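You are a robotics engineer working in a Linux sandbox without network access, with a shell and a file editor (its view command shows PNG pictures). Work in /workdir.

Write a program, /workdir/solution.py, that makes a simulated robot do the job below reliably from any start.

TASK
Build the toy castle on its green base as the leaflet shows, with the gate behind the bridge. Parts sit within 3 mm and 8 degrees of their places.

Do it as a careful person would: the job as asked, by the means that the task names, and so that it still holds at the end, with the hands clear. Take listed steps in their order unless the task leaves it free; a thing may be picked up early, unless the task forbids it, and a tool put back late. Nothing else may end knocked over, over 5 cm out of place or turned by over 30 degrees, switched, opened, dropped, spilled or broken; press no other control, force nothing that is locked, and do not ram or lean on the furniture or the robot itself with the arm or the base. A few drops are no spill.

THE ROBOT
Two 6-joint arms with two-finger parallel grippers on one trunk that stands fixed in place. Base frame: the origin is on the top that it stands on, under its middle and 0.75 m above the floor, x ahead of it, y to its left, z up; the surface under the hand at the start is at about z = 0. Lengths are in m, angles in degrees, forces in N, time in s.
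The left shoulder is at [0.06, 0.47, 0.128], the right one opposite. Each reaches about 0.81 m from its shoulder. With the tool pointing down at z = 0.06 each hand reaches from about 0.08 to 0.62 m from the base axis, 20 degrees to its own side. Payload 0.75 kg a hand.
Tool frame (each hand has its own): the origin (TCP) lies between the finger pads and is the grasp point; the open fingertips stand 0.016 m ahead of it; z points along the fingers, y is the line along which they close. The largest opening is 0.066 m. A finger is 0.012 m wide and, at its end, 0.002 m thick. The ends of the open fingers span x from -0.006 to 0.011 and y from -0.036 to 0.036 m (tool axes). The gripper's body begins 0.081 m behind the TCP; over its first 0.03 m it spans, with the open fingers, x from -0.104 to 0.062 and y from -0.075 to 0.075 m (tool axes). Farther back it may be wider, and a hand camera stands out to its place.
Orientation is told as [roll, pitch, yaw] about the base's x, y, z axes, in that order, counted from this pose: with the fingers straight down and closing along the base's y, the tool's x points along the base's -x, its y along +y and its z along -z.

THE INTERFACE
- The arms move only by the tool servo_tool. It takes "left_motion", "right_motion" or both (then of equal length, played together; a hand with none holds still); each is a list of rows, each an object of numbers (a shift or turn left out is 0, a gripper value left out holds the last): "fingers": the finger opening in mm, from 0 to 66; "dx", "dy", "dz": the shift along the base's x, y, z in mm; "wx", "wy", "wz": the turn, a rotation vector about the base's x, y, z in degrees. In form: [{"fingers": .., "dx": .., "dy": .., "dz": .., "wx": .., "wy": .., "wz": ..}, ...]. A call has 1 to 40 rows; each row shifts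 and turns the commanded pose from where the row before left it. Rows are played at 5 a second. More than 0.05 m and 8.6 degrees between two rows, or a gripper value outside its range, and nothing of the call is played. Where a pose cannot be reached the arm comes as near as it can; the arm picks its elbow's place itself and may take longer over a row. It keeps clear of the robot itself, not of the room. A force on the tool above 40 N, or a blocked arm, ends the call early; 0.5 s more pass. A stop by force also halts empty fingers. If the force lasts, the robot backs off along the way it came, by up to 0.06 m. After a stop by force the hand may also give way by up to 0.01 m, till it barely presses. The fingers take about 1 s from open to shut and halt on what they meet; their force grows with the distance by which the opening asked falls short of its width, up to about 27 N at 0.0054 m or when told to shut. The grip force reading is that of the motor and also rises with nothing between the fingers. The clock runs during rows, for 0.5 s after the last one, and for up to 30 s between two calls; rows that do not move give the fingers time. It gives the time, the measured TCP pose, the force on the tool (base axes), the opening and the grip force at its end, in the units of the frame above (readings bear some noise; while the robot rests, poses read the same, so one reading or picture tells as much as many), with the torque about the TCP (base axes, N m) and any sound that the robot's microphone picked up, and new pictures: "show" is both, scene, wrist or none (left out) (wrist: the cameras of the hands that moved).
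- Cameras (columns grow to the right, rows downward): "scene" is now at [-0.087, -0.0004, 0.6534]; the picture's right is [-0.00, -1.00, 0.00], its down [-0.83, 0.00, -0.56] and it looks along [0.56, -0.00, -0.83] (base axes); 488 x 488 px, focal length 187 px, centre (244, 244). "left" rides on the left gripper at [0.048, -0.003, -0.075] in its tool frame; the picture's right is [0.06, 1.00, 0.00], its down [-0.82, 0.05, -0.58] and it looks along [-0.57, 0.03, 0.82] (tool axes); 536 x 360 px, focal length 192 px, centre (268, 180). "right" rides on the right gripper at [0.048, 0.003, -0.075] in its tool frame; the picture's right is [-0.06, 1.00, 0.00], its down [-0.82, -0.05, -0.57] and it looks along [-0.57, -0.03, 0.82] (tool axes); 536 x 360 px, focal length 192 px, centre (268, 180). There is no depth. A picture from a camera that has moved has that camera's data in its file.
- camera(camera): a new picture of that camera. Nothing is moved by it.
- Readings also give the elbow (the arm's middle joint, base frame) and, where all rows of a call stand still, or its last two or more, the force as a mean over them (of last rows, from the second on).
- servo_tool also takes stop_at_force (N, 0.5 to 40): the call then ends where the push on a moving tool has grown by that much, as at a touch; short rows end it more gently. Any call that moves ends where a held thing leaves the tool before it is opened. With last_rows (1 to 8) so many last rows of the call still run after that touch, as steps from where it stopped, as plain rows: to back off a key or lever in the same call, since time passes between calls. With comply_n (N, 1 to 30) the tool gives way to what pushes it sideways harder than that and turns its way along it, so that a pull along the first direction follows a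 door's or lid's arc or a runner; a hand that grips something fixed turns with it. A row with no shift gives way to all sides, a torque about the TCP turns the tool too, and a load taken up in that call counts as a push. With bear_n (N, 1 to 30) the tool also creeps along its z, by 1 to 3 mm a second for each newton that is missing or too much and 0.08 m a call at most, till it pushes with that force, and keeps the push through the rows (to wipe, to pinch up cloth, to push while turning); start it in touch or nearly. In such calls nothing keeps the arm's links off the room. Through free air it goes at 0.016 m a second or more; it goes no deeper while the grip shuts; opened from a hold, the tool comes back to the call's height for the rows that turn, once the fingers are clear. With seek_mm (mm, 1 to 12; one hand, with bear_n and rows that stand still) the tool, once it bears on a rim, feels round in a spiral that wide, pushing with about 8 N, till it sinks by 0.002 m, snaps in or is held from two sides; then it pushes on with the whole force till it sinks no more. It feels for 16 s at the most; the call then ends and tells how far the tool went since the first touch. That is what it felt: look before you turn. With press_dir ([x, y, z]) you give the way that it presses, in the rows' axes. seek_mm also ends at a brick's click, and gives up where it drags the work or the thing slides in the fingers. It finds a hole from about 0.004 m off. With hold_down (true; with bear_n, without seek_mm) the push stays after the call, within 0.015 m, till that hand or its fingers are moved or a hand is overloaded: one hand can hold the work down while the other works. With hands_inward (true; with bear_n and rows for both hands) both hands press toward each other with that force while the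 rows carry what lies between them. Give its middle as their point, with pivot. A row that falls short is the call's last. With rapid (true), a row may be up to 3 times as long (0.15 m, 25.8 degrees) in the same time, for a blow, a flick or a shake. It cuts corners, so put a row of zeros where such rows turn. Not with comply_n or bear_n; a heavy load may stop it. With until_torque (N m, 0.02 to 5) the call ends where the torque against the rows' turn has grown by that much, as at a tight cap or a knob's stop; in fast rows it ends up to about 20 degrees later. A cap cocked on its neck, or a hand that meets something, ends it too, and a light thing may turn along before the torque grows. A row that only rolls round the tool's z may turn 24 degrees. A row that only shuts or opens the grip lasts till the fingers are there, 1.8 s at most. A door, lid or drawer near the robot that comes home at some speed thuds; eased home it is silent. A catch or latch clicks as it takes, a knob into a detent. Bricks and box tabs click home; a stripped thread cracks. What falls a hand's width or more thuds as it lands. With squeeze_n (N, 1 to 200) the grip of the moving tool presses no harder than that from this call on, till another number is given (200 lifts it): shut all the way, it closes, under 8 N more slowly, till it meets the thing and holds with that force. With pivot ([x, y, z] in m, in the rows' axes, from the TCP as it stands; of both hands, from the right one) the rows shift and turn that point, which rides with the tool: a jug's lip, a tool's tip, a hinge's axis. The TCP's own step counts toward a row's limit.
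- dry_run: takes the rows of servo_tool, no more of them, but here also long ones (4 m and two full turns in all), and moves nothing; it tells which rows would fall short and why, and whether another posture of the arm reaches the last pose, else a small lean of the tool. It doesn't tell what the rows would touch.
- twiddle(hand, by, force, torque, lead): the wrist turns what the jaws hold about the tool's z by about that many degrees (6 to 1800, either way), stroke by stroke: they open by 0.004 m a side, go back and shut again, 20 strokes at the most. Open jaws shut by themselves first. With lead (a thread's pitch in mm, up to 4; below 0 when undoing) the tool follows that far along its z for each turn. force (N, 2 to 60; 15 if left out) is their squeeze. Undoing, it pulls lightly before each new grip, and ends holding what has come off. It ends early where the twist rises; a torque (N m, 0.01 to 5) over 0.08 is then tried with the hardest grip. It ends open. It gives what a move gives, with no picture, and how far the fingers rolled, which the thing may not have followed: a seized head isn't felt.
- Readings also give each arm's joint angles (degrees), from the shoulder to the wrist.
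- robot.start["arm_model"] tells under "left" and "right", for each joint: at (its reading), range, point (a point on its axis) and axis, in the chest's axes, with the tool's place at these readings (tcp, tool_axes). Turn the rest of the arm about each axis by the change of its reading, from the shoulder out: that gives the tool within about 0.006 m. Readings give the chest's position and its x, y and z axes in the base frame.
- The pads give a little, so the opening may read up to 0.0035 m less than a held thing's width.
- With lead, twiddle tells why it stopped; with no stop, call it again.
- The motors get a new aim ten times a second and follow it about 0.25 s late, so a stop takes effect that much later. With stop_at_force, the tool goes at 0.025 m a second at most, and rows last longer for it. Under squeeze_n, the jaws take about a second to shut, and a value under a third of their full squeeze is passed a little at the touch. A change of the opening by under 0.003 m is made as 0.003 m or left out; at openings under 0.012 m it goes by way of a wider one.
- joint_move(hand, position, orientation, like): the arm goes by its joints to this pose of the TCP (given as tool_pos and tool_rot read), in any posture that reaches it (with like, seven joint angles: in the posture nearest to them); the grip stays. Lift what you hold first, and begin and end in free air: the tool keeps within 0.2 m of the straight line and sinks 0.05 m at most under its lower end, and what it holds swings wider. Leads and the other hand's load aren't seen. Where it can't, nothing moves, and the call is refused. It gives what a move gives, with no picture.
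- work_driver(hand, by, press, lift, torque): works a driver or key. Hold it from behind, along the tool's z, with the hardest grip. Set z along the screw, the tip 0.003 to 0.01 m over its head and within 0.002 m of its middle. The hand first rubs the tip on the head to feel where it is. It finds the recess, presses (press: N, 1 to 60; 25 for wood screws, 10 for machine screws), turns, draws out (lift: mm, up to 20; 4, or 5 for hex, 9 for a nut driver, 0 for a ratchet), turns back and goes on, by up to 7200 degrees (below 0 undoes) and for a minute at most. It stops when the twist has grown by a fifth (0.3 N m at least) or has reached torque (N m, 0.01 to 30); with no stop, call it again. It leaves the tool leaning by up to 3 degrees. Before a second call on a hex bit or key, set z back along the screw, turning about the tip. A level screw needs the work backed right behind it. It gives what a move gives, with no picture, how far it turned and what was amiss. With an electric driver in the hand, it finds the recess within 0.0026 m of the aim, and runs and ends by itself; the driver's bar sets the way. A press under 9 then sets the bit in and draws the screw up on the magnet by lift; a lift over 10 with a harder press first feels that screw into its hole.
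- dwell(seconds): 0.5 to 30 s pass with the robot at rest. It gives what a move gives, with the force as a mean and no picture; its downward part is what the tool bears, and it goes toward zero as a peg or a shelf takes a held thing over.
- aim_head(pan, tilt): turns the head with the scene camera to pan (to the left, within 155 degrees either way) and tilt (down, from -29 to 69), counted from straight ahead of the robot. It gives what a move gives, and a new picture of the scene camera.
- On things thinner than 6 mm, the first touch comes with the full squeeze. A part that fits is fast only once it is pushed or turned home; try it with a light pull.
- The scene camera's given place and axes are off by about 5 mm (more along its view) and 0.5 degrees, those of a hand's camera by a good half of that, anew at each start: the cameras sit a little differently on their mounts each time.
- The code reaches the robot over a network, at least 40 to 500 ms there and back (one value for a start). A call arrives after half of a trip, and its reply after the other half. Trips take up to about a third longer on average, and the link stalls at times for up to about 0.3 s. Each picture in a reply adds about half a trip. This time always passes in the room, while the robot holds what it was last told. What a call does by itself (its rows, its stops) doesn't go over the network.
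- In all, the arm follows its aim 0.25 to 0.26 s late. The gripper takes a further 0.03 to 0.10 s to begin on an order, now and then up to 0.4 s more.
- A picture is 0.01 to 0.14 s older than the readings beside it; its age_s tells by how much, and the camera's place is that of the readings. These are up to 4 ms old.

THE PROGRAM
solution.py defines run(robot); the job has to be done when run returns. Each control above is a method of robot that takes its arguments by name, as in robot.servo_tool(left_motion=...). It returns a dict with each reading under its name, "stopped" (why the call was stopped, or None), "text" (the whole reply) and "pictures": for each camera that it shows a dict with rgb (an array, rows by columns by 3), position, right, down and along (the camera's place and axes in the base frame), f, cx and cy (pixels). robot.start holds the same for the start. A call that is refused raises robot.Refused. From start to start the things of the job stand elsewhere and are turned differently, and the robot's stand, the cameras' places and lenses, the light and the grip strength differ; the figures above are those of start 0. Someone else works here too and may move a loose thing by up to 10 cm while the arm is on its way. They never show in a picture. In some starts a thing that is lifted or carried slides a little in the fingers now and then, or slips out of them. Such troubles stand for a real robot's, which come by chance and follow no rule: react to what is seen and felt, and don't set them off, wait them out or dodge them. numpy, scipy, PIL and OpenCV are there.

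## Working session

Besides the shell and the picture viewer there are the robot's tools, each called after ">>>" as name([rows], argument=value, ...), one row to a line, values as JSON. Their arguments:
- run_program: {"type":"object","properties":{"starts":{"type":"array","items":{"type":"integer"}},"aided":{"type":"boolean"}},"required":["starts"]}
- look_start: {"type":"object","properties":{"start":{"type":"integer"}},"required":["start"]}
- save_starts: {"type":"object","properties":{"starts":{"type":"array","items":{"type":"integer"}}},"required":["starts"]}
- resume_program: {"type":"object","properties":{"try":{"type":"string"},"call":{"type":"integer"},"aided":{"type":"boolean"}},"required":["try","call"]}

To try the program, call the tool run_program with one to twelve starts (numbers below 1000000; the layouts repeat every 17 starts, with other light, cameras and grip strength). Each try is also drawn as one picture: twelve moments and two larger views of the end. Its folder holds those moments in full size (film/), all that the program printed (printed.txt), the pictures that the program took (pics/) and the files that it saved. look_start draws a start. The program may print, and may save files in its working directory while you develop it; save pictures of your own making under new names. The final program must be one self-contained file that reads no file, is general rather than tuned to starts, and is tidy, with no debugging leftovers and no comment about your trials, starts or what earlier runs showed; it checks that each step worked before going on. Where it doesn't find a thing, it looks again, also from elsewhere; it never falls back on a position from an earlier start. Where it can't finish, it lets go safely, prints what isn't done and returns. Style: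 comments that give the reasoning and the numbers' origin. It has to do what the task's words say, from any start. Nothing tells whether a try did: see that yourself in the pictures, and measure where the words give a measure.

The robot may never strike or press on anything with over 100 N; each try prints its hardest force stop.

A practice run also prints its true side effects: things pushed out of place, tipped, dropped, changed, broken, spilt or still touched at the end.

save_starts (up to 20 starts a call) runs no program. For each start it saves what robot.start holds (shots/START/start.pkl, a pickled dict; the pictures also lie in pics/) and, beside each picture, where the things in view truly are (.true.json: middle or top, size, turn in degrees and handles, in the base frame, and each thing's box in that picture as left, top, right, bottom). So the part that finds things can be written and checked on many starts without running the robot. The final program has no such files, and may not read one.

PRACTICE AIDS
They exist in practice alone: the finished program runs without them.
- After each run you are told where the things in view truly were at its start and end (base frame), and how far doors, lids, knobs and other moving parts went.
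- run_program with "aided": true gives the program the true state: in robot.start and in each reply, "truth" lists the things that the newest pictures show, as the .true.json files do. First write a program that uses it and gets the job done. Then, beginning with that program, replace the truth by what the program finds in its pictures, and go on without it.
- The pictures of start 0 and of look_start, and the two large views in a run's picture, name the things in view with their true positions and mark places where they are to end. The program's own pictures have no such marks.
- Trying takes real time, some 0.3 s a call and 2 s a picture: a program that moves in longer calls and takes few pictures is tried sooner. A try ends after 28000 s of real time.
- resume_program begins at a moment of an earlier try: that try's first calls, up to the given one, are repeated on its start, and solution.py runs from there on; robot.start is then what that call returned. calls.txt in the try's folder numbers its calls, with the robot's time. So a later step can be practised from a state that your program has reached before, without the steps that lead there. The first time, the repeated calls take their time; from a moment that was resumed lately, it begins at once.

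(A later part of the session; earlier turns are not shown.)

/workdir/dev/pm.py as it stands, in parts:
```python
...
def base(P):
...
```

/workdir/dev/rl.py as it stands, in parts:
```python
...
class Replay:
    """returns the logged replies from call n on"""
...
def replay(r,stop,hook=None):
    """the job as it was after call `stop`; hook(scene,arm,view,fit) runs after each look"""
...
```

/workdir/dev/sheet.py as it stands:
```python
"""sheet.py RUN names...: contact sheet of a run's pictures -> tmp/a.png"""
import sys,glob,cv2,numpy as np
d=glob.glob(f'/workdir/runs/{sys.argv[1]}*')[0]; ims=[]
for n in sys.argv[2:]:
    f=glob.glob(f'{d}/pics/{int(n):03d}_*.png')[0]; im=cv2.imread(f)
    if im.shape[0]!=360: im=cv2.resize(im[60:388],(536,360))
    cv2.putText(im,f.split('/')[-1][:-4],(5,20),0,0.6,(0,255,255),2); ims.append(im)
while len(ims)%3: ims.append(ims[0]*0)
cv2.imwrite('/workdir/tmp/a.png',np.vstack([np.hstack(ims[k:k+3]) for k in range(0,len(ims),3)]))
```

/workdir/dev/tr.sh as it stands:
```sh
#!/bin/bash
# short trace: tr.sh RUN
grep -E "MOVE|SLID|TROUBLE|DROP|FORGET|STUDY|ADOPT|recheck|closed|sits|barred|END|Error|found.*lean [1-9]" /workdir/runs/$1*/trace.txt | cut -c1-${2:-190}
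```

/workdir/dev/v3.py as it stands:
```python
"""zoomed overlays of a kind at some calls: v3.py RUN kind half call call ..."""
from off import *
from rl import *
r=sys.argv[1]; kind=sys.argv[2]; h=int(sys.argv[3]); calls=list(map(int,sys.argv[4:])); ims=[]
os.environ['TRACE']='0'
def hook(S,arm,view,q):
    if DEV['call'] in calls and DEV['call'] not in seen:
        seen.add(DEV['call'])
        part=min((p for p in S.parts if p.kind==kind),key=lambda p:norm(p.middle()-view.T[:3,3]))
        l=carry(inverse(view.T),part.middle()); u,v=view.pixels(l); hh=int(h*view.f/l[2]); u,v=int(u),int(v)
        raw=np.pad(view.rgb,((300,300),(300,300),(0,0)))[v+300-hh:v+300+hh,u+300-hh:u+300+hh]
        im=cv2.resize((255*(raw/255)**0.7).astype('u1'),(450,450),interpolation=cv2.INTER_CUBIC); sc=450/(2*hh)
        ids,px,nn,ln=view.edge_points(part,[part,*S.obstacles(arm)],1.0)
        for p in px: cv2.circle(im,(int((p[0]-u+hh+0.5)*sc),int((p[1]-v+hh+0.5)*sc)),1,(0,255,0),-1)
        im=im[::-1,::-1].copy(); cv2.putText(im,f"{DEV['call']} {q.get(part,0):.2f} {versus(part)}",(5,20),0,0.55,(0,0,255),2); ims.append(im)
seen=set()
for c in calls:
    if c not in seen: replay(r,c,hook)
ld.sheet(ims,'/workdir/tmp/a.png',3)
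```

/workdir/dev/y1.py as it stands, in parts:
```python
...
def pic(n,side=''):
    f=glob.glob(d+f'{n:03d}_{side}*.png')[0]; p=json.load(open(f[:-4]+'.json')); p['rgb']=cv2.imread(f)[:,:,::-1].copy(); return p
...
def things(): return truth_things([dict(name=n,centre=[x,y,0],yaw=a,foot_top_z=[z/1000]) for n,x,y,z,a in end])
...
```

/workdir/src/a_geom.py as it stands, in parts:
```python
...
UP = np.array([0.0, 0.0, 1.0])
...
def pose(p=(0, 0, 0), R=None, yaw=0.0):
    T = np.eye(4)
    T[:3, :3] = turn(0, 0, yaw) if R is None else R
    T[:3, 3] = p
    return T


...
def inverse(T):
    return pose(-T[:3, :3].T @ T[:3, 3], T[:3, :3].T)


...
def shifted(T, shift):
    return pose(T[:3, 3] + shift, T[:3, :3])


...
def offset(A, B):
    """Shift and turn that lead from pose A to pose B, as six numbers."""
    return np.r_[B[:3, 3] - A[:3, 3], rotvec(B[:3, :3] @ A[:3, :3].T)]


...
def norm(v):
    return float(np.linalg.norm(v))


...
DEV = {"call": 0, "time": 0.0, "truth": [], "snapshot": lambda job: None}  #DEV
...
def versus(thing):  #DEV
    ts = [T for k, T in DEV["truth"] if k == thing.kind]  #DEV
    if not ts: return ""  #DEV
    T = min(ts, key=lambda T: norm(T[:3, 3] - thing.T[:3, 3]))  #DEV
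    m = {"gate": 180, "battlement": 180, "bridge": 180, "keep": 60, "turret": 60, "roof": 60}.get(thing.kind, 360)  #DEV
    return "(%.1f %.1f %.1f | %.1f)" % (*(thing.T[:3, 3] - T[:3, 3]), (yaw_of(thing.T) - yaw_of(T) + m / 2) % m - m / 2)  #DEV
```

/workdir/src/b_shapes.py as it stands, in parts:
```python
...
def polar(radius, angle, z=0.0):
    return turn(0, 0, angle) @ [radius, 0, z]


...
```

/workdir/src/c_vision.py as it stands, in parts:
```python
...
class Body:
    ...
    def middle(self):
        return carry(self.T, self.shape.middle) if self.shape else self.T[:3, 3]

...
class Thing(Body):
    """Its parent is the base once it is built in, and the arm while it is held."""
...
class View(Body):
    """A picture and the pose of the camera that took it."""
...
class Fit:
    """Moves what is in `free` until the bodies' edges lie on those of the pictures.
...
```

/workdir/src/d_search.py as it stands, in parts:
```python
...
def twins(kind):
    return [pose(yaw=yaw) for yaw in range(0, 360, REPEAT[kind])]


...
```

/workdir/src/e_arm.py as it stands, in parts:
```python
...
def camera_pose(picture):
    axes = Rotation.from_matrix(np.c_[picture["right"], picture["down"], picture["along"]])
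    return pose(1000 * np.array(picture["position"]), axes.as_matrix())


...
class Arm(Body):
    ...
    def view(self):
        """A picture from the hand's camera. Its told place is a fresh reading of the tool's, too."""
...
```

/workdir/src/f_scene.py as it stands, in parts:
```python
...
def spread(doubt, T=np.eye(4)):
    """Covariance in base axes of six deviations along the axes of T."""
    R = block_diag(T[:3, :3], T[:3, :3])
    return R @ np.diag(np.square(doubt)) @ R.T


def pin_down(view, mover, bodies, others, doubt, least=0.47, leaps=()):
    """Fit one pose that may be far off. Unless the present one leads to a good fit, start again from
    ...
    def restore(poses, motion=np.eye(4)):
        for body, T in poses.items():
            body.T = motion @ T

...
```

```bash
cd /workdir && dev/tr.sh 034 | head -60; n=$(grep -n "TROUBLE" runs/034*/trace.txt | head -1 | cut -d: -f1); sed -n "$((n-30)),$((n+25))p" runs/034*/trace.txt | cut -c1-260
```

```text
  60   96.4 MOVE tower lean 0>0 start pitch [22.5  0. ] w 52.1 left direct cost 0.7 from [119.92  95.46  -0.  ] to [410.89   3.7   12.03] pitch [22.52  0.02] grip cost 0
  71  116.9  closed 51.1 52.1 17.8
  87  141.1   sits tower [ 0.4  -0.46 -0.04  0.    0.08 -0.07] (5.6 -0.0 -0.0 | 0.8) (5.1 -0.6 0.0 | 0.9)
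  90  142.7 MOVE tower lean 0>0 start pitch [15.02  0.  ] w 52.1 left direct cost 1.2 from [256.8 369.5  -0. ] to [279.65 -62.83  12.02] pitch [15.01 -0.02] grip cost 0
 100  160.3  closed 51.1 52.1 17.3
 113  180.0   sits tower [ 0.52 -0.64  0.34  0.07  0.16 -0.01] (5.0 -1.2 0.4 | 0.9) (4.4 -0.2 0.0 | 0.9)
 116  181.8 MOVE tower lean 0>0 start pitch [14.98  0.01] w 52.1 left direct cost 0.8 from [139.45 302.95   0.01] to [286.94  84.58  11.93] pitch [15.06  0.01] grip cost 0
 125  197.2  closed 51.1 52.1 17.6
 134  211.2   recheck roof [ 321.36 -212.86   -0.  ] 0.40 -> 0.00 tint 0.80 [0. 0. 0. 0. 0. 0.]
 138  217.6   sits tower [-0.07  0.7   0.2  -0.21 -0.06 -0.04] (4.7 -0.2 0.1 | 0.6) (4.6 -0.3 0.0 | 0.6)
 145  226.5 MOVE gate lean 0>0 start pitch [ 7.49 -0.01] w 11.8 right direct cost 0.3 from [ 150.35 -104.64   -0.01] to [283.31  11.1   12.01] pitch [ 7.5 -0. ] grip cost 0
 153  239.3  closed 11.1 11.8 18.5
 157  245.9 TROUBLE the tower is not where it was 
 186  282.9   sits tower [-0.05  0.29 -0.07 -0.18  0.1   0.08] (4.6 0.1 -0.1 | 0.8) (4.6 0.5 0.0 | 0.7)
 186  282.9   sits tower [ 0.5  -1.82 -0.13 -0.17  0.01 -0.28] (5.0 -1.5 -0.0 | 0.4) (4.6 0.5 0.0 | 0.7)
 186  282.9   sits tower [ 0.98 -0.71  0.03 -0.03  0.04  0.1 ] (5.7 0.6 0.0 | 0.8) (4.6 0.5 0.0 | 0.7)
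 189  286.2 MOVE gate lean 0>0 start pitch [7.5 0. ] w 11.8 left direct cost 0.2 from [125.19  20.84  -0.01] to [283.6   11.34  12.03] pitch [ 7.5 -0. ] grip cost 0
 200  301.0  closed 11.1 11.8 15.3
 220  326.1   sits gate [ 0.49 -0.26 -1.36  0.16  0.12  0.79] (5.0 -0.6 -1.3 | 0.5) (5.0 0.2 0.0 | 0.7)
 226  335.0 MOVE battlement lean 0>0 start pitch [ 7.5 -0. ] w 11.8 right direct cost 0.4 from [ 151.45 -236.93   -0.  ] to [345.59 -29.24  12.06] pitch [ 7.5 -0. ] grip cost 0
 231  342.7   recheck bridge [ 435.95 -201.67   -0.  ] 0.46 -> 0.91 tint 0.92 [ 0.11  3.25  0.01 -0.03 -0.01 -0.55]
 236  350.6  closed 11.1 11.8 15.4
 252  373.6   recheck turret [340.83 263.21  -0.  ] 0.23 -> 0.00 tint 0.00 [0. 0. 0. 0. 0. 0.]
 252  373.6   FORGET turret [340.83 263.21  -0.  ]
 252  373.6   sits battlement [-0.2   1.76 -1.34  0.73  0.34  0.2 ] (6.0 0.7 -1.3 | 0.0) (5.1 -0.1 0.0 | 0.8)
 267  398.6   STUDY turret 35 [292, 295, 286, 292, 297, 301, 286] at [340.8  263.17  34.49] up [-0. -0.  1.] low -0.0
 273  424.0 MOVE battlement lean 0>0 start pitch [  7.21 -16.  ] w 11.8 right detour cost 8.8 from [ 207.36 -434.82   -0.  ] to [ 150. -180.    0.] pitch [  7.21 -16.  ] grip cost 5
 285  441.5  closed 11.5 11.8 17.7
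 287  443.5   SLID battlement [-11.23  -5.45   1.43  -6.8   15.27   0.02]
 310  474.4 MOVE battlement lean 0>0 start pitch [22.51  0.01] w 11.8 left direct cost 2.2 from [ 150.32 -180.92   -0.01] to [350.73  45.43  11.98] pitch [22.5 -0. ] grip cost 0
 321  493.4  closed 11.1 11.8 15.7
 340  519.9   sits battlement [-0.08  0.4  -0.96  0.03  0.31  0.16] (6.0 0.2 -1.0 | -0.1) (5.7 0.2 0.0 | 0.7)
 343  521.9 MOVE keep lean 0>0 start pitch [15.02  0.04] w 34.2 left direct cost 0.2 from [432.28 209.35  -0.01] to [326.7    9.23  12.03] pitch [15.04  0.04] grip cost 0
 355  538.4  closed 33.300000000000004 34.2 18.2
 375  563.2   sits keep [ 0.31 -0.64  0.11 -0.    0.04  0.41] (6.3 0.3 0.1 | 0.2) (6.0 -0.0 0.0 | 0.8)
 381  571.2 MOVE bridge lean 0>0 start pitch [22.5   0.04] w 43.6 right direct cost 3.2 from [ 436.91 -197.56    0.  ] to [247.16  13.49  12.05] pitch [22.49  0.06] grip cost 0
 390  583.4  closed 42.9 43.6 18.6
 404  604.8   sits bridge [-0.03  0.59  0.    0.5  -0.22  0.5 ] (6.8 -0.1 0.1 | 0.3) (5.7 -0.1 0.0 | 0.8)
 410  614.7 MOVE turret lean 0>0 start pitch [30. -0.] w 52.2 left direct cost 2.1 from [249.08 229.81   0.  ] to [411.61   4.31  73.81] pitch [30.06 -0.01] grip cost 0
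 419  627.2  closed 51.1 52.2 17.4
 433  648.4   sits turret [-0.39  0.59  0.11  0.04  0.31 -0.54] (5.8 1.5 -0.1 | 0.9) (5.2 -0.3 0.0 | 1.4)
 436  650.8 MOVE turret lean 0>0 start pitch [22.5 -0. ] w 52.2 left direct cost 1.4 from [341.53 262.82  -0.01] to [280.48 -62.88  73.92] pitch [22.48  0.06] grip cost 0
 446  666.4  closed 51.1 52.2 17.4
 461  688.3   sits turret [ 0.55  0.18  0.31  0.12 -0.05  0.21] (6.7 -0.8 0.2 | 1.3) (5.3 -0.7 0.0 | 1.1)
 464  690.4 MOVE turret lean 0>0 start pitch [15. -0.] w 52.2 left direct cost 0.7 from [382.05 391.56   0.  ] to [287.62  84.05  73.76] pitch [15.05  0.05] grip cost 0
 475  708.3  closed 51.1 52.2 18.1
 489  730.1   sits turret [-0.48  0.58  0.69 -0.03  0.05  0.14] (5.6 -0.6 0.5 | 0.2) (5.7 -1.0 0.0 | 1.1)
 492  732.9 MOVE flag lean 0>0 start pitch [15. -0.] w 14.5 left direct cost 1.9 from [496.97 212.37   0.  ] to [327.     7.88 139.94] pitch [15.06  0.03] grip cost 0
 503  749.4  closed 14.1 14.5 16.9
 516  765.8   sits flag [ 0.99 -0.08 -0.02  0.18  0.07  0.28] (6.4 -1.4 -0.1 | -0.3) (5.7 -1.0 0.0 | 1.4)
 522  775.4 MOVE roof lean 0>0 start pitch [30.  0.] w 45 right direct cost 1.8 from [ 317.3  -334.31   -0.  ] to [287.61  83.58 118.77] pitch [29.94  0.02] grip cost 0
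 534  793.1  closed 43.7 45 18.5
 549  815.2   sits roof [-0.24  0.67 -0.82 -0.14  0.21 -0.15] (6.3 -1.4 -1.0 | 1.2) (5.6 -1.7 0.0 | 1.4)
 552  818.1 MOVE roof lean 0>0 start pitch [22.5 -0. ] w 45 right direct cost 1.3 from [ 324.15 -212.72   -0.01] to [411.49   3.68 118.82] pitch [22.44  0.02] grip cost 0
 562  833.8  closed 43.3 45 15.6
 577  854.0   sits roof [-0.11  0.85 -0.7   0.21  0.01 -0.05] (6.1 0.9 -0.9 | 1.1) (5.3 -0.8 0.0 | 1.2)
 580  856.1 MOVE roof lean 0>0 start pitch [22.5 -0. ] w 45 right direct cost 0.2 from [ 435.85 -471.67   -0.01] to [280.23 -63.09 118.94] pitch [22.44  0.03] grip cost 0
 590  870.4  closed 44.0 45 15.5
 605  892.2   sits roof [-0.19 -0.01  0.06  0.22 -0.02 -0.22] (7.2 -1.3 0.0 | 1.0) (5.4 -1.0 0.0 | 1.2)
 615  906.4   sits roof [-0.49 -0.38  0.34  0.34 -0.02 -0.1 ] (7.2 -1.4 0.3 | 1.1) (5.7 -0.7 0.0 | 1.2)
 122  192.9  look left moved [-0.02 -0.38 -0.21  0.1  -0.03 -0.15] towe:0.88/714 turr:0.91/980 turr:0.91/391
 122  192.9   tint 0.8547102864583334 miss 1.1654706426589472 opening 65.9
 124  195.2  look left moved [-0.07 -0.18  0.43  0.    0.03 -0.01] towe:0.85/987 turr:0.83/694
 124  195.2   tint 0.8994401041666666 miss 1.1053006465853072 opening 65.9
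 124  195.2  grasp error [ 0.32 -1.02  0.08 -0.01 -0.08  0.37] (3.5 -1.5 0.0 | 0.7)
 125  197.2  closed 51.1 52.1 17.6
 129  205.2  look left moved [-0.48  0.88  0.05 -0.08  0.06 -0.07] base:0.67/668(4.6 0.1 0.0 | 0.8) gate:0.87/171 towe:0.70/141 towe:0.61/143 roof:0.63/114 towe*:0.90/755(4.4 0.4 0.3 | 0.3)
 129  205.2  hover error [  3.29  -0.96 -14.27  -0.03  -0.37  -0.57]
 130  207.4    settle [ 0.44 -0.85  0.61 -0.24 -0.15  0.04] drag [-0.14 -0.35  0.57 -0.21 -0.07  0.06] [-0.02 -0.19  0.14  0.01  0.05 -0.  ]
 131  207.4  look left moved [-0.05  0.02 -0.01 -0.01 -0.06 -0.03] base:0.70/729(4.7 0.2 0.0 | 0.7) gate:0.83/138 towe:0.76/188 towe:0.68/189 brid:0.85/71 roof:0.58/105 towe*:0.90/804(3.8 0.4 -0.4 | 0.7)
 131  207.4  hover error [ 0.91  0.16  0.42 -0.01 -0.1   0.02]
 132  209.2    settle [-0.01 -0.57  0.44 -0.07 -0.03  0.14] drag [-0.14 -0.35  0.52 -0.2  -0.07 -0.01] [-0.05 -0.18  0.13  0.04  0.05 -0.07]
 132  209.2  entry error [ 0.01 -0.63  0.44 -0.07 -0.03  0.14] aside [0. 0. 0.]
 133  211.2  down to 0 left [-0.53  0.22 -0.03  0.03  0.01  0.06]
 134  211.2  look left moved [-0.04 -0.02 -0.32 -0.01 -0.05 -0.  ] base:0.72/712(4.7 0.2 0.0 | 0.7) gate:0.84/99 towe:0.75/226 towe:0.71/251 brid:0.83/75 roof:0.40/82 towe*:0.88/743(4.8 -0.4 -0.2 | 0.7)
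 134  211.2  look left moved [-0.04 -0.02 -0.32 -0.01 -0.05 -0.01] base:0.72/712(4.7 0.2 0.0 | 0.7) gate:0.84/99 towe:0.73/243 towe:0.72/251 brid:0.86/75 towe*:0.88/743(4.8 -0.4 -0.2 | 0.7)
 134  211.2   recheck roof [ 321.36 -212.86   -0.  ] 0.40 -> 0.00 tint 0.80 [0. 0. 0. 0. 0. 0.]
 134  211.2  is at 0 [ 0.01 -0.92 -0.12 -0.21 -0.02 -0.01]
 138  217.6  look left moved [ 0.16  0.73  0.63 -0.08  0.04 -0.02] base:0.86/697(4.6 -0.3 0.0 | 0.6) gate:0.79/156 keep:0.77/193 towe:0.85/622(4.6 -0.0 -0.0 | 0.6) towe:0.75/273 towe:0.77/268 brid:0.83/72 roof:0.72/131
 138  217.6   refit tower 1 0.8560266277599916
 138  217.6   sits tower [-0.07  0.7   0.2  -0.21 -0.06 -0.04] (4.7 -0.2 0.1 | 0.6) (4.6 -0.3 0.0 | 0.6)
 145  226.5 MOVE gate lean 0>0 start pitch [ 7.49 -0.01] w 11.8 right direct cost 0.3 from [ 150.35 -104.64   -0.01] to [283.31  11.1   12.01] pitch [ 7.5 -0. ] grip cost 0
 150  234.2  look right moved [ 0.25  0.01  0.15  0.21  0.09 -0.17] base:0.90/394(4.9 0.4 0.0 | 0.7) gate:0.82/477 towe:0.83/710
 150  234.2   tint 0.8309391276041667 miss 1.936672257516546 opening 44.0
 152  236.5  look right moved [ 0.13 -0.19  0.36 -0.06  0.27 -0.04] base:0.86/347(4.9 0.9 0.0 | 0.6) gate:0.83/758 towe:0.74/175
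 152  236.5   tint 0.6959800211588542 miss 1.1260190683649245 opening 44.0
 152  236.5  grasp error [-0.32  0.93 -0.29  0.32 -0.52  0.03] (5.3 -1.6 -0.0 | -0.0)
 153  239.3  closed 11.1 11.8 18.5
 157  245.9  look right moved [ 0.81  3.11  0.48  0.02 -0.14 -0.04] base:0.95/1021(4.9 0.6 0.0 | 0.7) towe:0.29/145 turr:0.80/107 towe:0.76/879 gate*:0.79/565(5.9 0.3 -0.2 | 0.3)
 157  245.9  look right moved [ 0.84  3.12  0.5   0.01 -0.13 -0.05] base:0.94/1026(4.9 0.6 0.0 | 0.7) turr:0.84/96 towe:0.76/881 gate*:0.79/567(5.9 0.3 -0.2 | 0.2)
 157  245.9 TROUBLE the tower is not where it was 
 161  249.0  look right moved [-0.   -0.17 -0.01  0.01 -0.02  0.04] base:0.95/1022(4.9 0.5 0.0 | 0.7) towe:0.24/145 turr:0.79/106 towe:0.75/881 gate*:0.78/561(5.7 0.3 0.1 | 0.3)
 161  249.0  look right moved [ 0.   -0.16 -0.01  0.   -0.01  0.04] base:0.95/1025(4.9 0.5 0.0 | 0.7) turr:0.80/106 towe:0.75/879 gate*:0.78/567(5.7 0.3 0.1 | 0.3)
 164  252.8  look right moved [ 0.82  1.18 -1.32  0.06 -0.4   0.11] base:0.86/1153(4.8 0.6 0.0 | 0.8) gate*:0.85/616(6.0 -0.2 -2.2 | 0.3)
 164  252.8  hover error [  0.03   0.18 -11.75  -0.17   0.32  -0.26]
 165  254.6    settle [ 0.63  0.2   0.85  0.05 -0.   -0.03] drag [0.02 0.03 0.13 0.1  0.22 0.16] [-0.08  0.02 -0.07 -0.06  0.   -0.  ]
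 166  254.6  look right moved [ 0.39  0.2  -0.63 -0.01 -0.12  0.02] base:0.85/1046(4.9 0.6 0.0 | 0.9) gate*:0.83/616(7.1 0.2 -2.7 | 0.1)
 166  254.6  hover error [ 0.94 -0.19  1.65 -0.01  0.05 -0.13]
 167  256.3    settle [ 0.24  0.02 -0.05 -0.05  0.02  0.01] drag [-0.    0.05  0.09  0.1   0.23  0.14] [-0.08  0.03 -0.08 -0.05  0.04 -0.02]
 167  256.3  entry error [ 0.22 -0.03 -0.05 -0.05  0.02  0.01] aside [0. 0. 0.]
 168  258.0  down to 0 left [-0.6   0.05  0.46  0.16  0.1  -0.06]
 169  258.0  look right moved [-0.02  0.05 -0.41  0.02 -0.08  0.03] base:0.86/1010(4.9 0.7 0.0 | 0.9) gate*:0.82/611(6.8 0.4 -2.8 | 0.2)
 169  258.0  is at 0 [-0.16  0.35 -0.77 -0.01  0.1   0.24]
 172  261.6  look right moved [-0.56 -0.13  0.16  0.01  0.07 -0.12] base:0.81/998(5.0 0.6 0.0 | 0.8) gate:0.65/466(5.7 -0.8 -0.0 | -0.4) towe:0.17/200 turr:0.82/168 towe:0.59/71
 172  261.6  look right moved [-0.58 -0.16  0.23 -0.    0.07 -0.12] base:0.80/996(5.1 0.6 0.0 | 0.8) gate:0.66/468(5.7 -0.8 -0.0 | -0.4) turr:0.82/168 towe:0.59/76
 176  267.9 base [325.47   8.25   0.02] -3.5637759605001786 (4.5 -0.7 0.0 | 0.4)
 180  273.8  look right moved [-1.41 -1.15  0.25  0.07  0.33 -0.04] base:0.88/581(4.6 0.3 0.0 | 0.6) gate:0.78/579 keep:0.76/260 towe:0.71/174 towe:0.65/276 towe:0.66/189 brid:0.52/362 roof:1.00/78
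 186  282.9  look left moved [ 0.2   1.25  0.55 -0.03  0.13 -0.06] base:0.89/687(4.6 0.5 0.0 | 0.7) gate:0.84/533 keep:0.82/741 towe:0.70/286 towe:0.73/143 towe:0.79/216 roof:0.71/150
 186  282.9   refit tower 2 0.7208475224002765
 186  282.9   sits tower [-0.05  0.29 -0.07 -0.18  0.1   0.08] (4.6 0.1 -0.1 | 0.8) (4.6 0.5 0.0 | 0.7)
 186  282.9   refit tower 2 0.6493446283368107
 186  282.9   sits tower [ 0.5  -1.82 -0.13 -0.17  0.01 -0.28] (5.0 -1.5 -0.0 | 0.4) (4.6 0.5 0.0 | 0.7)
 186  282.9   refit tower 2 0.7164538317161532
 186  282.9   sits tower [ 0.98 -0.71  0.03 -0.03  0.04  0.1 ] (5.7 0.6 0.0 | 0.8) (4.6 0.5 0.0 | 0.7)
 189  286.2 MOVE gate lean 0>0 start pitch [7.5 0. ] w 11.8 left direct cost 0.2 from [125.19  20.84  -0.01] to [283.6   11.34  12.03] pitch [ 7.5 -0. ] grip cost 0
 194  291.8  look left moved [-0.81  0.75  1.3   0.03  0.02 -0.01] base:0.86/1085(4.8 0.6 0.0 | 0.7) gate:0.87/487 towe:0.96/110 towe:0.82/196 batt:0.82/127
```

```bash
cd /workdir && cat > dev/y2.py <<'E'
from off import *
import cv2
exec(open('/workdir/dev/y1.py').read().split('ims=[]')[0].split('import cv2')[1])
prev=None
for n in map(int,sys.argv[1:]):
    p=pic(n); T=things(); v=View(p,camera_pose(p))
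    v.hidden[140:]=True; v.hidden[75:,200:335]=True
    q=pin_down(v,v,T,T,spread((8,8,8,2,2,2)),0.3)
    f=Fit([v],T,{v:(5,5,5,2,2,2),T[3]:(.4,.4,.05,.05,.05,1)},T)
    v.hidden[:]=False
    seat=T[3].T@pose((0,0,61.8))
    t=Thing('turret',v.T@prev if prev is not None else shifted(seat,27*UP))
    q=pin_down(v,t,[t],[],spread((3,3,6,3,3,3)),0.4)
    if q>0.55: prev=inverse(v.T)@t.T
    print(n,round(q,2),offset(seat,t.T))
E
python dev/y2.py 471 473 475 478 482 485 487 489 494 496 498 500 505 508 510 564 566 572 574 576 578; python dev/sheet.py 033_start105 455 458 463 465 471 473 475 478 482 485 487 489
```

```text
471 0.0 [ 0.  0. 27.  0.  0.  0.]
473 0.0 [ 0.  0. 27.  0.  0.  0.]
475 0.42 [ 1.67 -0.98 26.54 -0.6  -1.39  0.51]
478 0.0 [ 0.  0. 27.  0.  0.  0.]
482 0.0 [ 0.  0. 27.  0.  0.  0.]
485 0.0 [ 0.  0. 27.  0.  0.  0.]
487 0.0 [ 0.  0. 27.  0.  0.  0.]
489 0.0 [ 0.  0. 27.  0.  0.  0.]
494 0.0 [ 0.  0. 27.  0.  0.  0.]
496 0.0 [ 0.  0. 27.  0.  0.  0.]
498 0.0 [ 0.  0. 27.  0.  0.  0.]
500 0.0 [ 0.  0. 27.  0.  0.  0.]
505 0.0 [ 0.  0. 27.  0.  0.  0.]
508 0.0 [ 0.  0. 27.  0.  0.  0.]
510 0.0 [ 0.  0. 27.  0.  0.  0.]
564 0.0 [ 0.  0. 27.  0.  0.  0.]
566 0.0 [ 0.  0. 27.  0.  0.  0.]
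572 0.0 [ 0.  0. 27.  0.  0.  0.]
574 0.0 [ 0.  0. 27.  0.  0.  0.]
576 0.0 [ 0.  0. 27.  0.  0.  0.]
578 0.0 [ 0.  0. 27.  0.  0.  0.]
```

View /workdir/tmp/a.png

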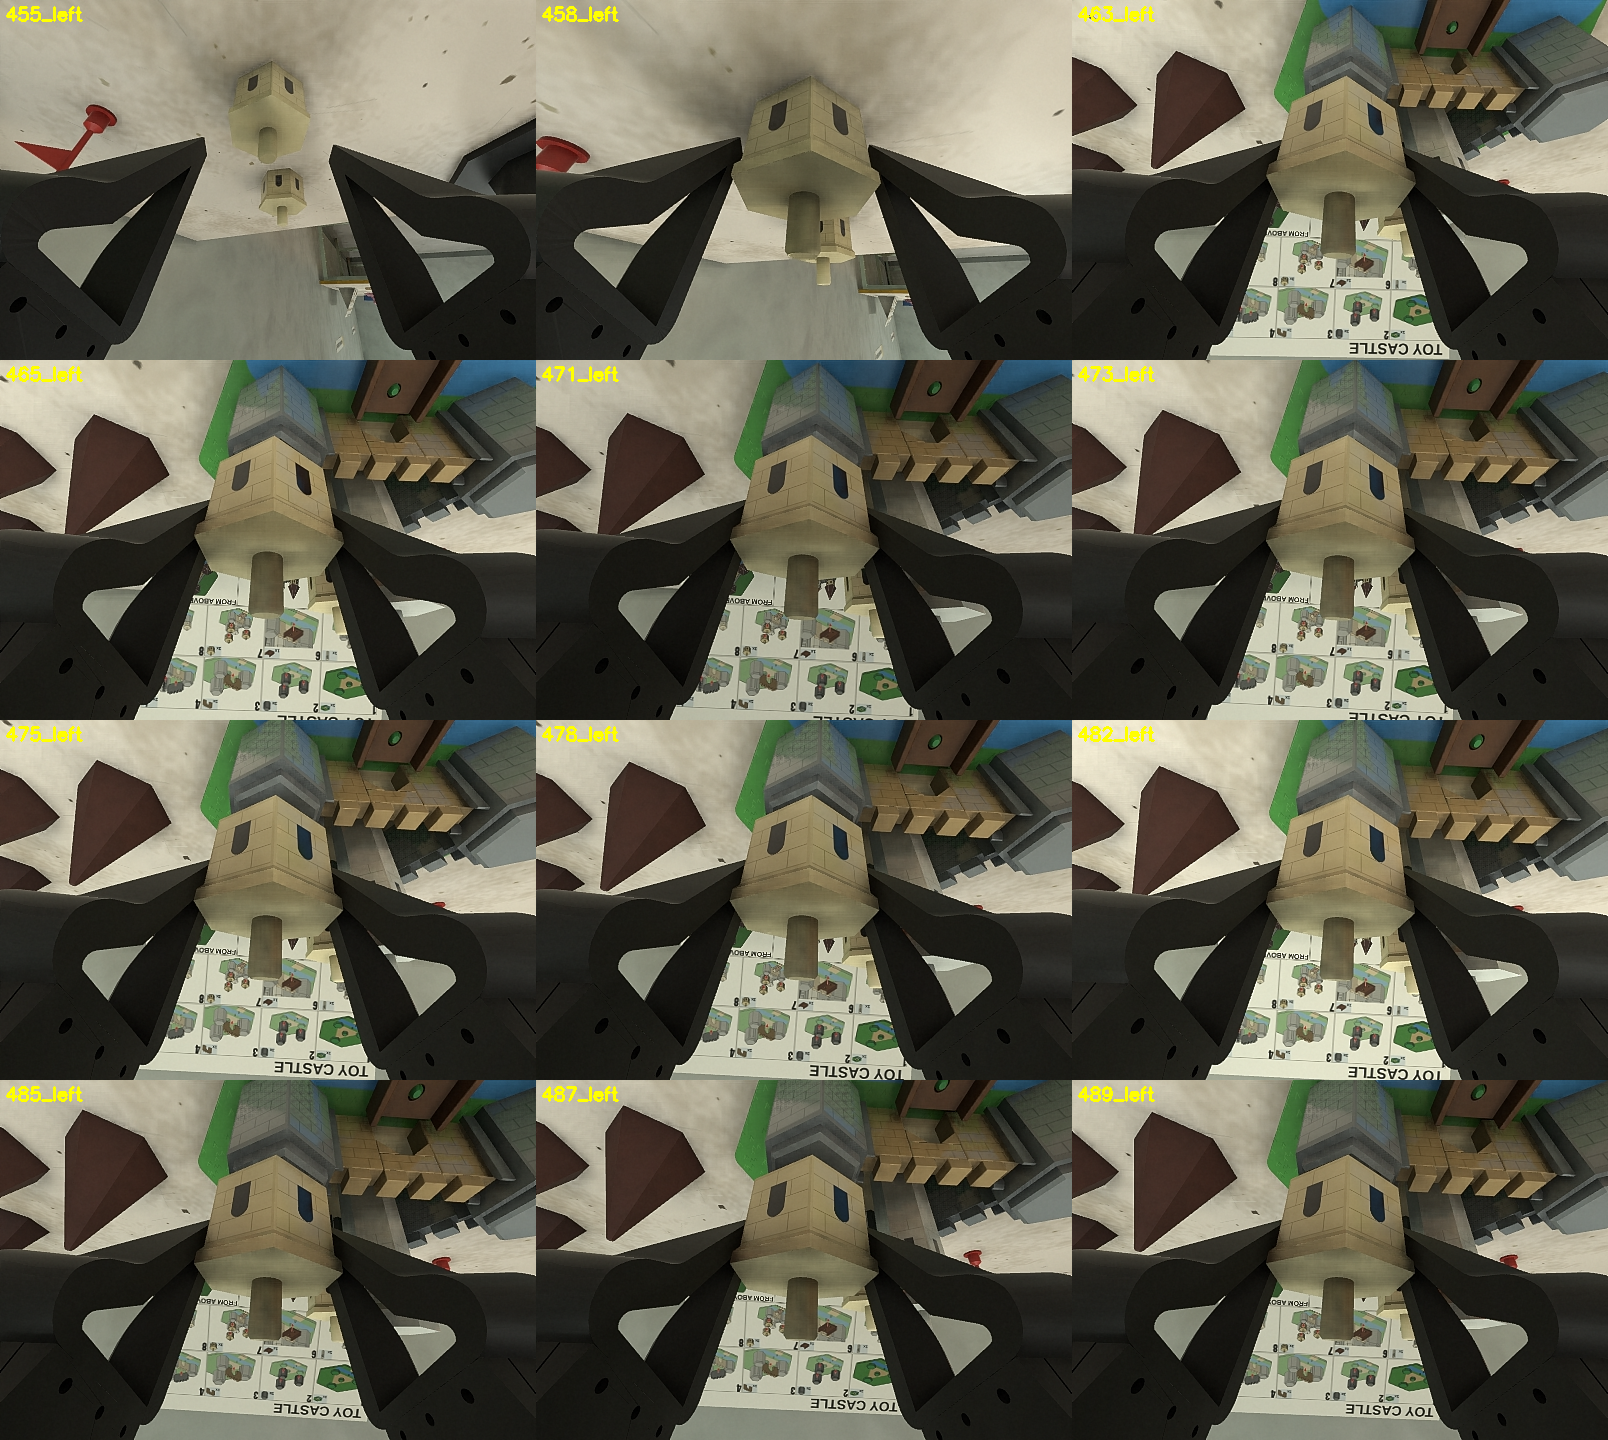

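```bash
cd /workdir && python dev/y2.py 463 465 471 473 475 478 482 485 487 489 494 496 498 500 505 508 510; sed -i 's/shifted(seat,27\*UP)/shifted(seat,float(os.environ.get("H",27))*UP)/' dev/y2.py;  python dev/y2.py 564 566 572 574 576 578 580; python dev/y2.py 727;  python dev/y2.py 807; python dev/y2.py 864
```

```text
463 0.92 [ 0.18 -2.23 26.63  0.44  0.16  0.88]
465 0.92 [ 4.31 -2.88  9.89 -0.33  0.01  1.  ]
471 0.62 [ 5.5  -2.42  6.37 -0.19  0.26  0.17]
473 0.62 [ 6.02 -2.89  6.24 -0.17  0.29  0.17]
475 0.64 [ 6.   -1.8  18.83 -0.29  0.03  0.95]
478 0.63 [ 6.33 -2.27 13.2  -0.46 -0.09  1.07]
482 0.49 [ 6.75 -2.42  5.68 -0.71 -0.83  0.3 ]
485 0.49 [ 7.68 -3.6   7.79 -0.93 -5.78  0.82]
487 0.61 [ 6.71 -3.02 18.89 -0.41 -3.11  1.08]
489 0.62 [ 6.49 -1.62 10.19 -0.18 -3.11  1.08]
494 0.43 [ 8.89 -2.67  5.5   0.04 -2.06 -0.13]
496 0.0 [11.37 -3.16  5.78 -0.75 -7.96  1.18]
498 0.0 [  9.51  -3.1   17.19  -0.78 -10.57   1.94]
500 0.0 [ 11.35  -3.02   8.8   -0.72 -10.39   1.89]
505 0.0 [ 12.81  -3.32   5.51  -0.67 -11.49   0.78]
508 0.0 [ 14.49  -3.78   5.91  -1.13 -15.56   0.96]
510 0.0 [ 13.77  -2.72  22.32  -1.54 -17.65   2.34]
564 0.0 [ 0.  0. 27.  0.  0.  0.]
566 0.0 [ 0.  0. 27.  0.  0.  0.]
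572 0.0 [ 0.  0. 27.  0.  0.  0.]
574 0.0 [ 0.  0. 27.  0.  0.  0.]
576 0.0 [ 0.  0. 27.  0.  0.  0.]
578 0.0 [ 0.  0. 27.  0.  0.  0.]
580 0.0 [ 0.  0. 27.  0.  0.  0.]
727 0.0 [ 0.  0. 27.  0.  0.  0.]
807 0.0 [ 0.  0. 27.  0.  0.  0.]
864 0.0 [ 0.  0. 27.  0.  0.  0.]
```

```bash
cd /workdir && ls runs | tr '\n' ' '; echo; for r in runs/0{19,2?,3?}_*; do [ -f $r/trace.txt ] && grep -H "TROUBLE" $r/trace.txt; done | sed 's/^runs\///; s/\/trace.txt: */ /' | awk '{$2="";$3="";$4=""; print}' | sed 's/^[0-9a-z_]* *//' | cut -c1-70 | sort | uniq -c | sort -rn | head -40
cat > dev/y3.py <<'E'
"""drift of built parts' beliefs from their places, over the snapshots of runs"""
from off import *
from rl import *
rows=collections.defaultdict(list)
for d in sorted(glob.glob('/workdir/runs/0*')):
    r=os.path.basename(d)
    if not (sys.argv[1]<=r[:3]<=sys.argv[2]) or not os.path.exists(d+'/snaps'): continue
    for f in sorted(glob.glob(d+'/snaps/*.pkl')):
        try: job=restore(f,Replay(r))
        except Exception as e: print(r,e); break
        for pl in job.places:
            if pl.part:
                es=[offset(pl.T@tw,inverse(job.scene.base.T)@pl.part.T) for tw in twins(pl.kind)]
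                e=min(es,key=lambda e:norm(e[3:])); rows[pl.kind].append((norm(e[:2]),abs(e[5]),abs(e[2]),r,f[-8:-4]))
for k,v in rows.items():
    a=np.array([x[:3] for x in v]); print(k,len(v),'xy',np.percentile(a[:,0],[50,90,99,100]),'yaw',np.percentile(a[:,1],[50,90,99,100]),'z',a[:,2].max(),sorted(v)[-1][3:])
E
python dev/y3.py 019 034
```

```text
002_start1 003_start1 004_start1 005_start5 005_start8 006_start3 007_start0 008_start0 009_start0 010_start0 010_start1 011_start1 012_start1 012_start2 012_start3 012_start4 013_start1 014_start1 015_start1 015_start3 015_start8 015_start9 016_start6 017_start7 018_start10 018_start11 019_start12 019_start13 019_start14 019_start15 020_start11 020_start16 021_start11 022_start11 022_start9 023_start18 023_start19 023_start20 023_start22 023_start28 023_start33 024_start19 025_start33 026_start19 026_start20 026_start28 026_start33 027_start19 027_start20 028_start28 029_start28 030_start21 030_start23 030_start24 030_start25 030_start26 030_start27 031_start23 032_start23 032_start29 032_start30 032_start31 033_start100 033_start101 033_start102 033_start103 033_start104 033_start105 034_start105 
     28 test drop
      9 not to be found: keep, flag
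      7 things are not where they were, near the tower
      5 the battlement has slid too far in the fingers
      5 stopped in row 6 (right hand): the held thing left the tool; the comma
      4 the right arm cannot reach that far
      4 not to be found: turret
      3 things are not where they were, near the roof
      3 stopped in row 7 (right hand): the held thing left the tool; the comma
      3 stopped in row 5 (right hand): the held thing left the tool; the comma
      2 the roof is not where the fingers are to shut
      2 the gate has slid too far in the fingers
      2 stopped in row 9 (right hand): the held thing left the tool; the comma
      2 stopped in row 4 (right hand): the held thing left the tool; the comma
      2 not to be found: flag
      1 things are not where they were, near the flag
      1 the turret is not where the fingers are to shut
      1 the tower is not where the fingers are to shut
      1 the tower is not where it was
      1 the left arm cannot reach that far
      1 the flag has not stayed in its place
      1 the fingers have not shut on the tower as they should
      1 the fingers have not shut on the battlement as they should
      1 stopped in row 8 (left hand): the held thing left the tool; the comman
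      1 stopped in row 5 (left hand): the held thing left the tool; the comman
      1 stopped in row 27 (right hand): the held thing left the tool; the comm
      1 stopped in row 15 (right hand): the held thing left the tool; the comm
      1 stopped in row 12 (right hand): the held thing left the tool; the comm
      1 out of place: keep
      1 out of place: flag
      1 not to be found: keep
tower 1474 xy [0.59 1.01 1.57 4.3 ] yaw [0.33 1.14 2.03 3.54] z 0.33532192190655863 ('023_start20', '0193')
gate 412 xy [0.87 1.56 2.05 2.14] yaw [0.34 0.77 1.44 2.16] z 0.5578757273205603 ('020_start16', '0727')
battlement 689 xy [0.9  1.51 1.98 2.28] yaw [0.34 0.91 1.8  2.83] z 0.43962248976176 ('032_start23', '0331')
keep 274 xy [0.7  1.01 1.34 1.53] yaw [0.2  0.53 0.78 0.88] z 0.28849583203778195 ('029_start28', '1257')
bridge 251 xy [0.61 1.04 1.25 1.64] yaw [0.23 0.54 0.78 1.12] z 0.10991455744251155 ('029_start28', '1257')
turret 566 xy [0.78 1.33 1.71 2.29] yaw [0.31 0.79 1.34 1.65] z 0.2488927203281719 ('030_start26', '0378')
flag 124 xy [0.8  1.3  1.81 1.91] yaw [1.01 3.3  4.32 6.06] z 0.1476100022610467 ('030_start25', '0543')
roof 171 xy [1.05 2.   2.28 2.45] yaw [0.23 0.76 1.2  1.32] z 0.3083709786033353 ('031_start23', '0777')
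```

```bash
cd /workdir && ls runs/023_start20/snaps | tr '\n' ' '; cat > dev/y4.py <<'E'
"""per look: built towers' offsets from their places. y4.py RUN stop"""
from off import *
from rl import *
os.environ['TRACE']='0'
r=sys.argv[1]
def hook(S,arm,view,q):
    out=[]
    for p in S.parts:
        if p.parent is S.base and p.kind=='tower':
            l=inverse(S.base.T)@p.T; a=min((0,120,240),key=lambda a:norm(polar(85,a,12)-l[:3,3])); e=offset(pose(polar(85,a,12),yaw=a+180),l)
            out.append(f"{a}:({e[0]:.1f} {e[1]:.1f}|{e[5]:.1f}) q{q.get(p,0):.2f} d{norm(p.middle()-view.T[:3,3]):.0f} {versus(p)}")
    print(DEV['call'],arm.side,versus(S.base),*out)
for s in sys.argv[2:]: replay(r,int(s),hook)
E
awk '$1>=150 && $1<=215' runs/023_start20/trace.txt | cut -c1-230 | grep -v "settle\|tint"
```

```text
0053.pkl 0070.pkl 0101.pkl 0136.pkl 0160.pkl 0193.pkl 0308.pkl 0338.pkl 0417.pkl 0448.pkl 0546.pkl 0578.pkl 0605.pkl 0640.pkl 0668.pkl 0706.pkl 0735.pkl 0761.pkl 0802.pkl 0854.pkl 0884.pkl 0917.pkl 0949.pkl  153  231.0  look left moved [-0.91 -0.12 -0.   -0.07 -0.05  0.24] base:0.70/527(1.0 -4.1 0.0 | -0.3) gate:0.79/126 towe:0.80/162 towe:0.68/173 roof:0.50/134 towe*:0.87/854(1.2 -4.6 0.2 | 0.4)
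 155  232.8  look left moved [-0.35  0.37 -0.1  -0.12 -0.01 -0.01] base:0.78/609(0.9 -4.1 0.0 | -0.3) gate:0.75/81 towe:0.74/222 towe:0.68/276 brid:0.74/72 roof:0.56/122 towe*:0.87/917(0.8 -4.2 -0.3 | 0.6)
 155  232.8  hover error [-0.19 -0.82  0.39 -0.22  0.08  0.06]
 155  232.8  entry error [-0.19 -0.82  0.39 -0.22  0.08  0.06]
 156  235.1  down to 0 left [-0.08 -0.36 -2.38 -0.11  0.14  0.12]
 157  235.1  look left moved [-0.08  0.15 -0.15 -0.04  0.04  0.05] base:0.80/677(0.7 -4.1 0.0 | -0.3) towe:0.72/265 towe:0.72/358 brid:0.80/78 roof:0.43/100 towe*:0.87/920(0.6 -3.6 0.4 | 0.7)
 157  235.1  is at 0 [ 0.14  0.39  2.49  0.03 -0.11 -0.01]
 160  238.9  look left moved [-0.33  0.21  0.16 -0.   -0.04  0.03] base:0.68/725(0.7 -3.8 0.0 | -0.2) keep:0.33/217 gate:0.77/99 towe:0.74/278 towe:0.81/708(0.6 -3.7 -0.0 | 0.9) towe:0.72/345 brid:0.77/77 roof:0.50/136
 160  238.9  look left moved [-0.4   0.09  0.13 -0.01 -0.03  0.03] base:0.69/717(0.6 -3.9 0.0 | -0.2) gate:0.77/99 towe:0.72/278 towe:0.81/709(0.6 -3.8 -0.0 | 0.9) towe:0.72/344 brid:0.78/77 roof:0.51/136
 160  238.9   sits tower [-0.06  0.78  0.01  0.03 -0.02  0.14] (0.6 -3.8 -0.0 | 0.9) (0.6 -3.9 0.0 | -0.2)
 167  248.0 MOVE gate lean 0>0 start pitch [ 7.49 -0.  ] w 11.8 right direct cost 0.3 from [ 146.06 -109.54   -0.01] to [279.11   7.51  12.02] pitch [ 7.5 -0. ] grip cost 0
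 172  255.5  look right moved [-0.54 -1.69  0.21  0.31  0.05  0.41] base:0.88/512(0.7 -3.3 0.0 | -0.1) gate:0.79/453 towe:0.82/709
 174  257.7  look right moved [-0.52  0.05  0.04 -0.02  0.01 -0.17] base:0.86/410(1.0 -3.0 0.0 | -0.2) gate:0.82/663 towe:0.73/319
 176  260.7  grasp error [-0.52  0.88  0.28  0.07  0.19 -0.23] (1.1 -7.2 -0.0 | 0.4)
 177  263.2  closed 11.1 11.8 19.4
 181  269.8  look right moved [ 1.53  1.18  0.87  0.15  0.27 -0.38] base:0.92/1099(1.7 -4.3 0.0 | -0.5) towe:0.69/200 towe:0.50/717 gate*:0.76/528(2.4 -5.1 0.6 | 0.2)
 183  271.9  look right moved [-0.02  0.89 -0.26 -0.02 -0.17  0.05] base:0.94/1112(2.0 -4.8 0.0 | -0.5) towe:0.79/337 turr:0.73/116 towe:0.47/1009 gate*:0.81/557(2.3 -4.6 -0.3 | -0.5)
 183  271.9  hover error [-0.68 -1.53  1.16  0.18  0.18 -0.19]
 184  273.6  entry error [ 0.05 -0.41  1.25  0.02 -0.04 -0.01]
 185  275.4  down to 54.8 left [ 0.73  1.23  0.15  0.12 -0.13  0.06]
 186  277.1  down to 48.3 left [ 0.62  1.18 -0.92  0.13  0.07  0.03]
 187  277.1  look right moved [ 0.02  0.66  0.01 -0.08 -0.05  0.01] base:0.95/1158(2.1 -4.6 0.0 | -0.5) towe:0.89/378 turr:0.78/123 towe:0.44/1150 gate*:0.80/511(1.9 -4.9 0.0 | 0.3)
 187  277.1  is at 48.3 [-0.68 -0.96  0.68 -0.36 -0.07  0.02]
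 189  281.3  down to 0 left [ 0.35 -0.98 -1.31 -0.11 -0.05  0.15]
 190  281.3  look right moved [ 0.51 -0.25 -0.2   0.02 -0.02  0.12] base:0.88/1287(2.5 -5.3 0.0 | -0.4) towe:0.81/705 turr:0.74/93 towe:0.81/254 towe:0.43/1149 gate*:0.78/471(3.2 -4.6 -0.3 | -0.3)
 190  281.3  is at 0 [ 0.34  1.74  0.7   0.34 -0.6  -0.26]
 193  285.0  look right moved [ 0.08 -0.13 -0.02  0.04 -0.01  0.  ] base:0.91/1084(2.4 -5.2 0.0 | -0.4) gate:0.84/316(2.3 -5.3 0.0 | 0.3) towe:0.89/499 turr:0.73/154 turr:0.80/226 towe:0.65/415 towe:0.44/1044
 193  285.0   sits gate [-0.62  1.41 -0.03  0.04 -0.01 -0.28] (2.3 -5.3 0.0 | 0.3) (2.4 -5.2 0.0 | -0.4)
 196  286.7 MOVE battlement lean 0>0 start pitch [7.5 0. ] w 11.8 right direct cost 0.4 from [ 147.26 -239.48   -0.01] to [341.48 -32.38  12.06] pitch [ 7.5 -0. ] grip cost 0
 201  294.8  look right moved [-1.31 -1.75 -1.19 -0.09  0.07 -0.17] base:0.79/160(1.8 -5.0 0.0 | -0.7) towe:0.68/111 brid:0.83/211 batt:0.81/495 roof:0.64/471 roof:0.95/147
 203  297.0  look right moved [-0.16  0.51 -0.58  0.02  0.04  0.02] base:0.82/193(1.7 -5.0 0.0 | -0.7) towe:0.97/105 batt:0.85/708 roof:0.63/255
 203  297.0  grasp error [-0.78  0.17  1.53  0.13 -0.1   0.09] (1.3 -6.3 -0.0 | 0.2)
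 204  299.3  closed 11.1 11.8 17.5
 208  307.0  look right moved [ 0.24  1.63  0.13 -0.15  0.02 -0.16] base:0.95/784(1.8 -5.0 0.0 | -0.5) gate:0.93/340 towe:0.76/258 turr:0.88/314 turr:0.76/360 towe:0.81/723 brid:0.86/467 batt*:0.80/568(2.0 -5.3 -0.5 | 0.1)
 210  309.1  look right moved [ 0.33  0.36 -0.05  0.02 -0.02  0.  ] base:0.96/781(1.8 -4.9 0.0 | -0.5) gate:0.86/496 towe:0.81/326 turr:0.74/79 turr:0.75/389 turr:0.73/126 towe:0.81/1089 brid:0.89/574 batt*:0.82/534(2.3 -4.8 -0.4 
 210  309.1  hover error [ 2.51  0.78  4.32 -0.04 -0.07  0.05]
 213  312.4  look right moved [-0.65 -0.65  0.26 -0.29  0.13 -0.03] base:0.95/762(1.8 -4.9 0.0 | -0.5) gate:0.88/495 towe:0.80/292 turr:0.78/82 turr:0.79/411 turr:0.77/123 towe:0.82/986 brid:0.88/558 batt*:0.84/544(1.6 -6.1 -0.3 |
 213  312.4  hover error [ 0.27  0.16 -0.85  0.19 -0.16 -0.05]
 213  312.4  entry error [ 0.27  0.16 -0.85  0.19 -0.16 -0.05]
 214  314.5  down to 54.8 left [-0.02 -1.49 -4.22 -0.33  0.16 -0.08]
```

```bash
cd /workdir && python dev/y4.py 023_start20 160 193 215 2>&1 | cut -c1-220; python dev/v3.py 023_start20 tower 60 172 174 181 183 187 190
```

```text
145 left (1.1 -4.3 0.0 | -0.4) 240:(0.0 -0.5|0.3) q0.00 d364 (1.8 -4.9 0.1 | -0.1) 0:(-0.3 0.6|0.1) q0.00 d396 (0.9 -3.9 0.1 | -0.2)
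147 left (1.1 -4.3 0.0 | -0.4) 240:(0.0 -0.5|0.3) q0.00 d355 (1.8 -4.9 0.1 | -0.1) 0:(-0.3 0.6|0.1) q0.00 d384 (0.9 -3.9 0.1 | -0.2)
153 left (1.0 -4.1 0.0 | -0.3) 240:(-0.0 -0.6|0.4) q0.80 d225 (1.7 -4.7 0.1 | 0.1) 0:(-0.2 0.6|0.4) q0.68 d228 (0.9 -3.7 0.1 | 0.1)
155 left (0.9 -4.1 0.0 | -0.3) 240:(0.1 -0.8|0.4) q0.74 d219 (1.7 -5.0 0.1 | 0.1) 0:(0.1 0.8|0.1) q0.68 d221 (1.1 -3.6 0.1 | -0.2)
diverged at 157: servo_tool vs camera
172 right (0.7 -3.3 0.0 | -0.1) 240:(0.3 -2.0|-0.1) q0.82 d195 (1.8 -5.6 0.1 | -0.2) 120:(0.1 0.6|0.3) q0.00 d302 (0.7 -3.4 -0.0 | 1.2) 0:(0.0 0.6|0.1) q0.00 d317 (0.9 -2.7 0.1 | -0.1)
174 right (1.0 -3.0 0.0 | -0.2) 240:(0.6 -1.8|-0.0) q0.73 d164 (2.4 -5.0 0.1 | -0.3) 120:(0.1 0.6|0.3) q0.00 d281 (1.2 -3.0 -0.0 | 1.1) 0:(0.0 0.6|0.1) q0.00 d299 (1.2 -2.5 0.1 | -0.2)
181 right (1.7 -4.3 0.0 | -0.5) 240:(0.2 -1.0|0.3) q0.69 d183 (2.4 -5.2 0.1 | -0.2) 120:(0.2 0.6|0.2) q0.00 d221 (2.3 -4.2 -0.0 | 0.7) 0:(-1.0 2.2|-0.8) q0.50 d227 (1.0 -2.6 0.1 | -1.2)
183 right (2.0 -4.8 0.0 | -0.5) 240:(-0.1 -0.6|0.0) q0.79 d153 (2.4 -5.3 0.1 | -0.5) 120:(0.2 0.7|-0.1) q0.00 d199 (2.7 -4.6 -0.0 | 0.3) 0:(-1.5 3.1|0.1) q0.47 d206 (0.8 -2.2 0.0 | -0.5)
diverged at 186: camera vs servo_tool
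201 right (1.8 -5.0 0.0 | -0.7) 240:(-0.2 -0.2|1.0) q0.00 d302 (1.9 -5.0 0.1 | 0.3) 120:(-0.1 0.8|-0.1) q0.68 d430 (2.3 -4.5 -0.0 | 0.2) 0:(-1.9 3.9|1.3) q0.00 d425 (0.3 -1.8 0.0 | 0.6)
Trouble: the right arm is not where it was sent.
diverged at 203: joint_move vs camera
end
end
end
end
diverged at 186: camera vs servo_tool
diverged at 186: camera vs servo_tool
```

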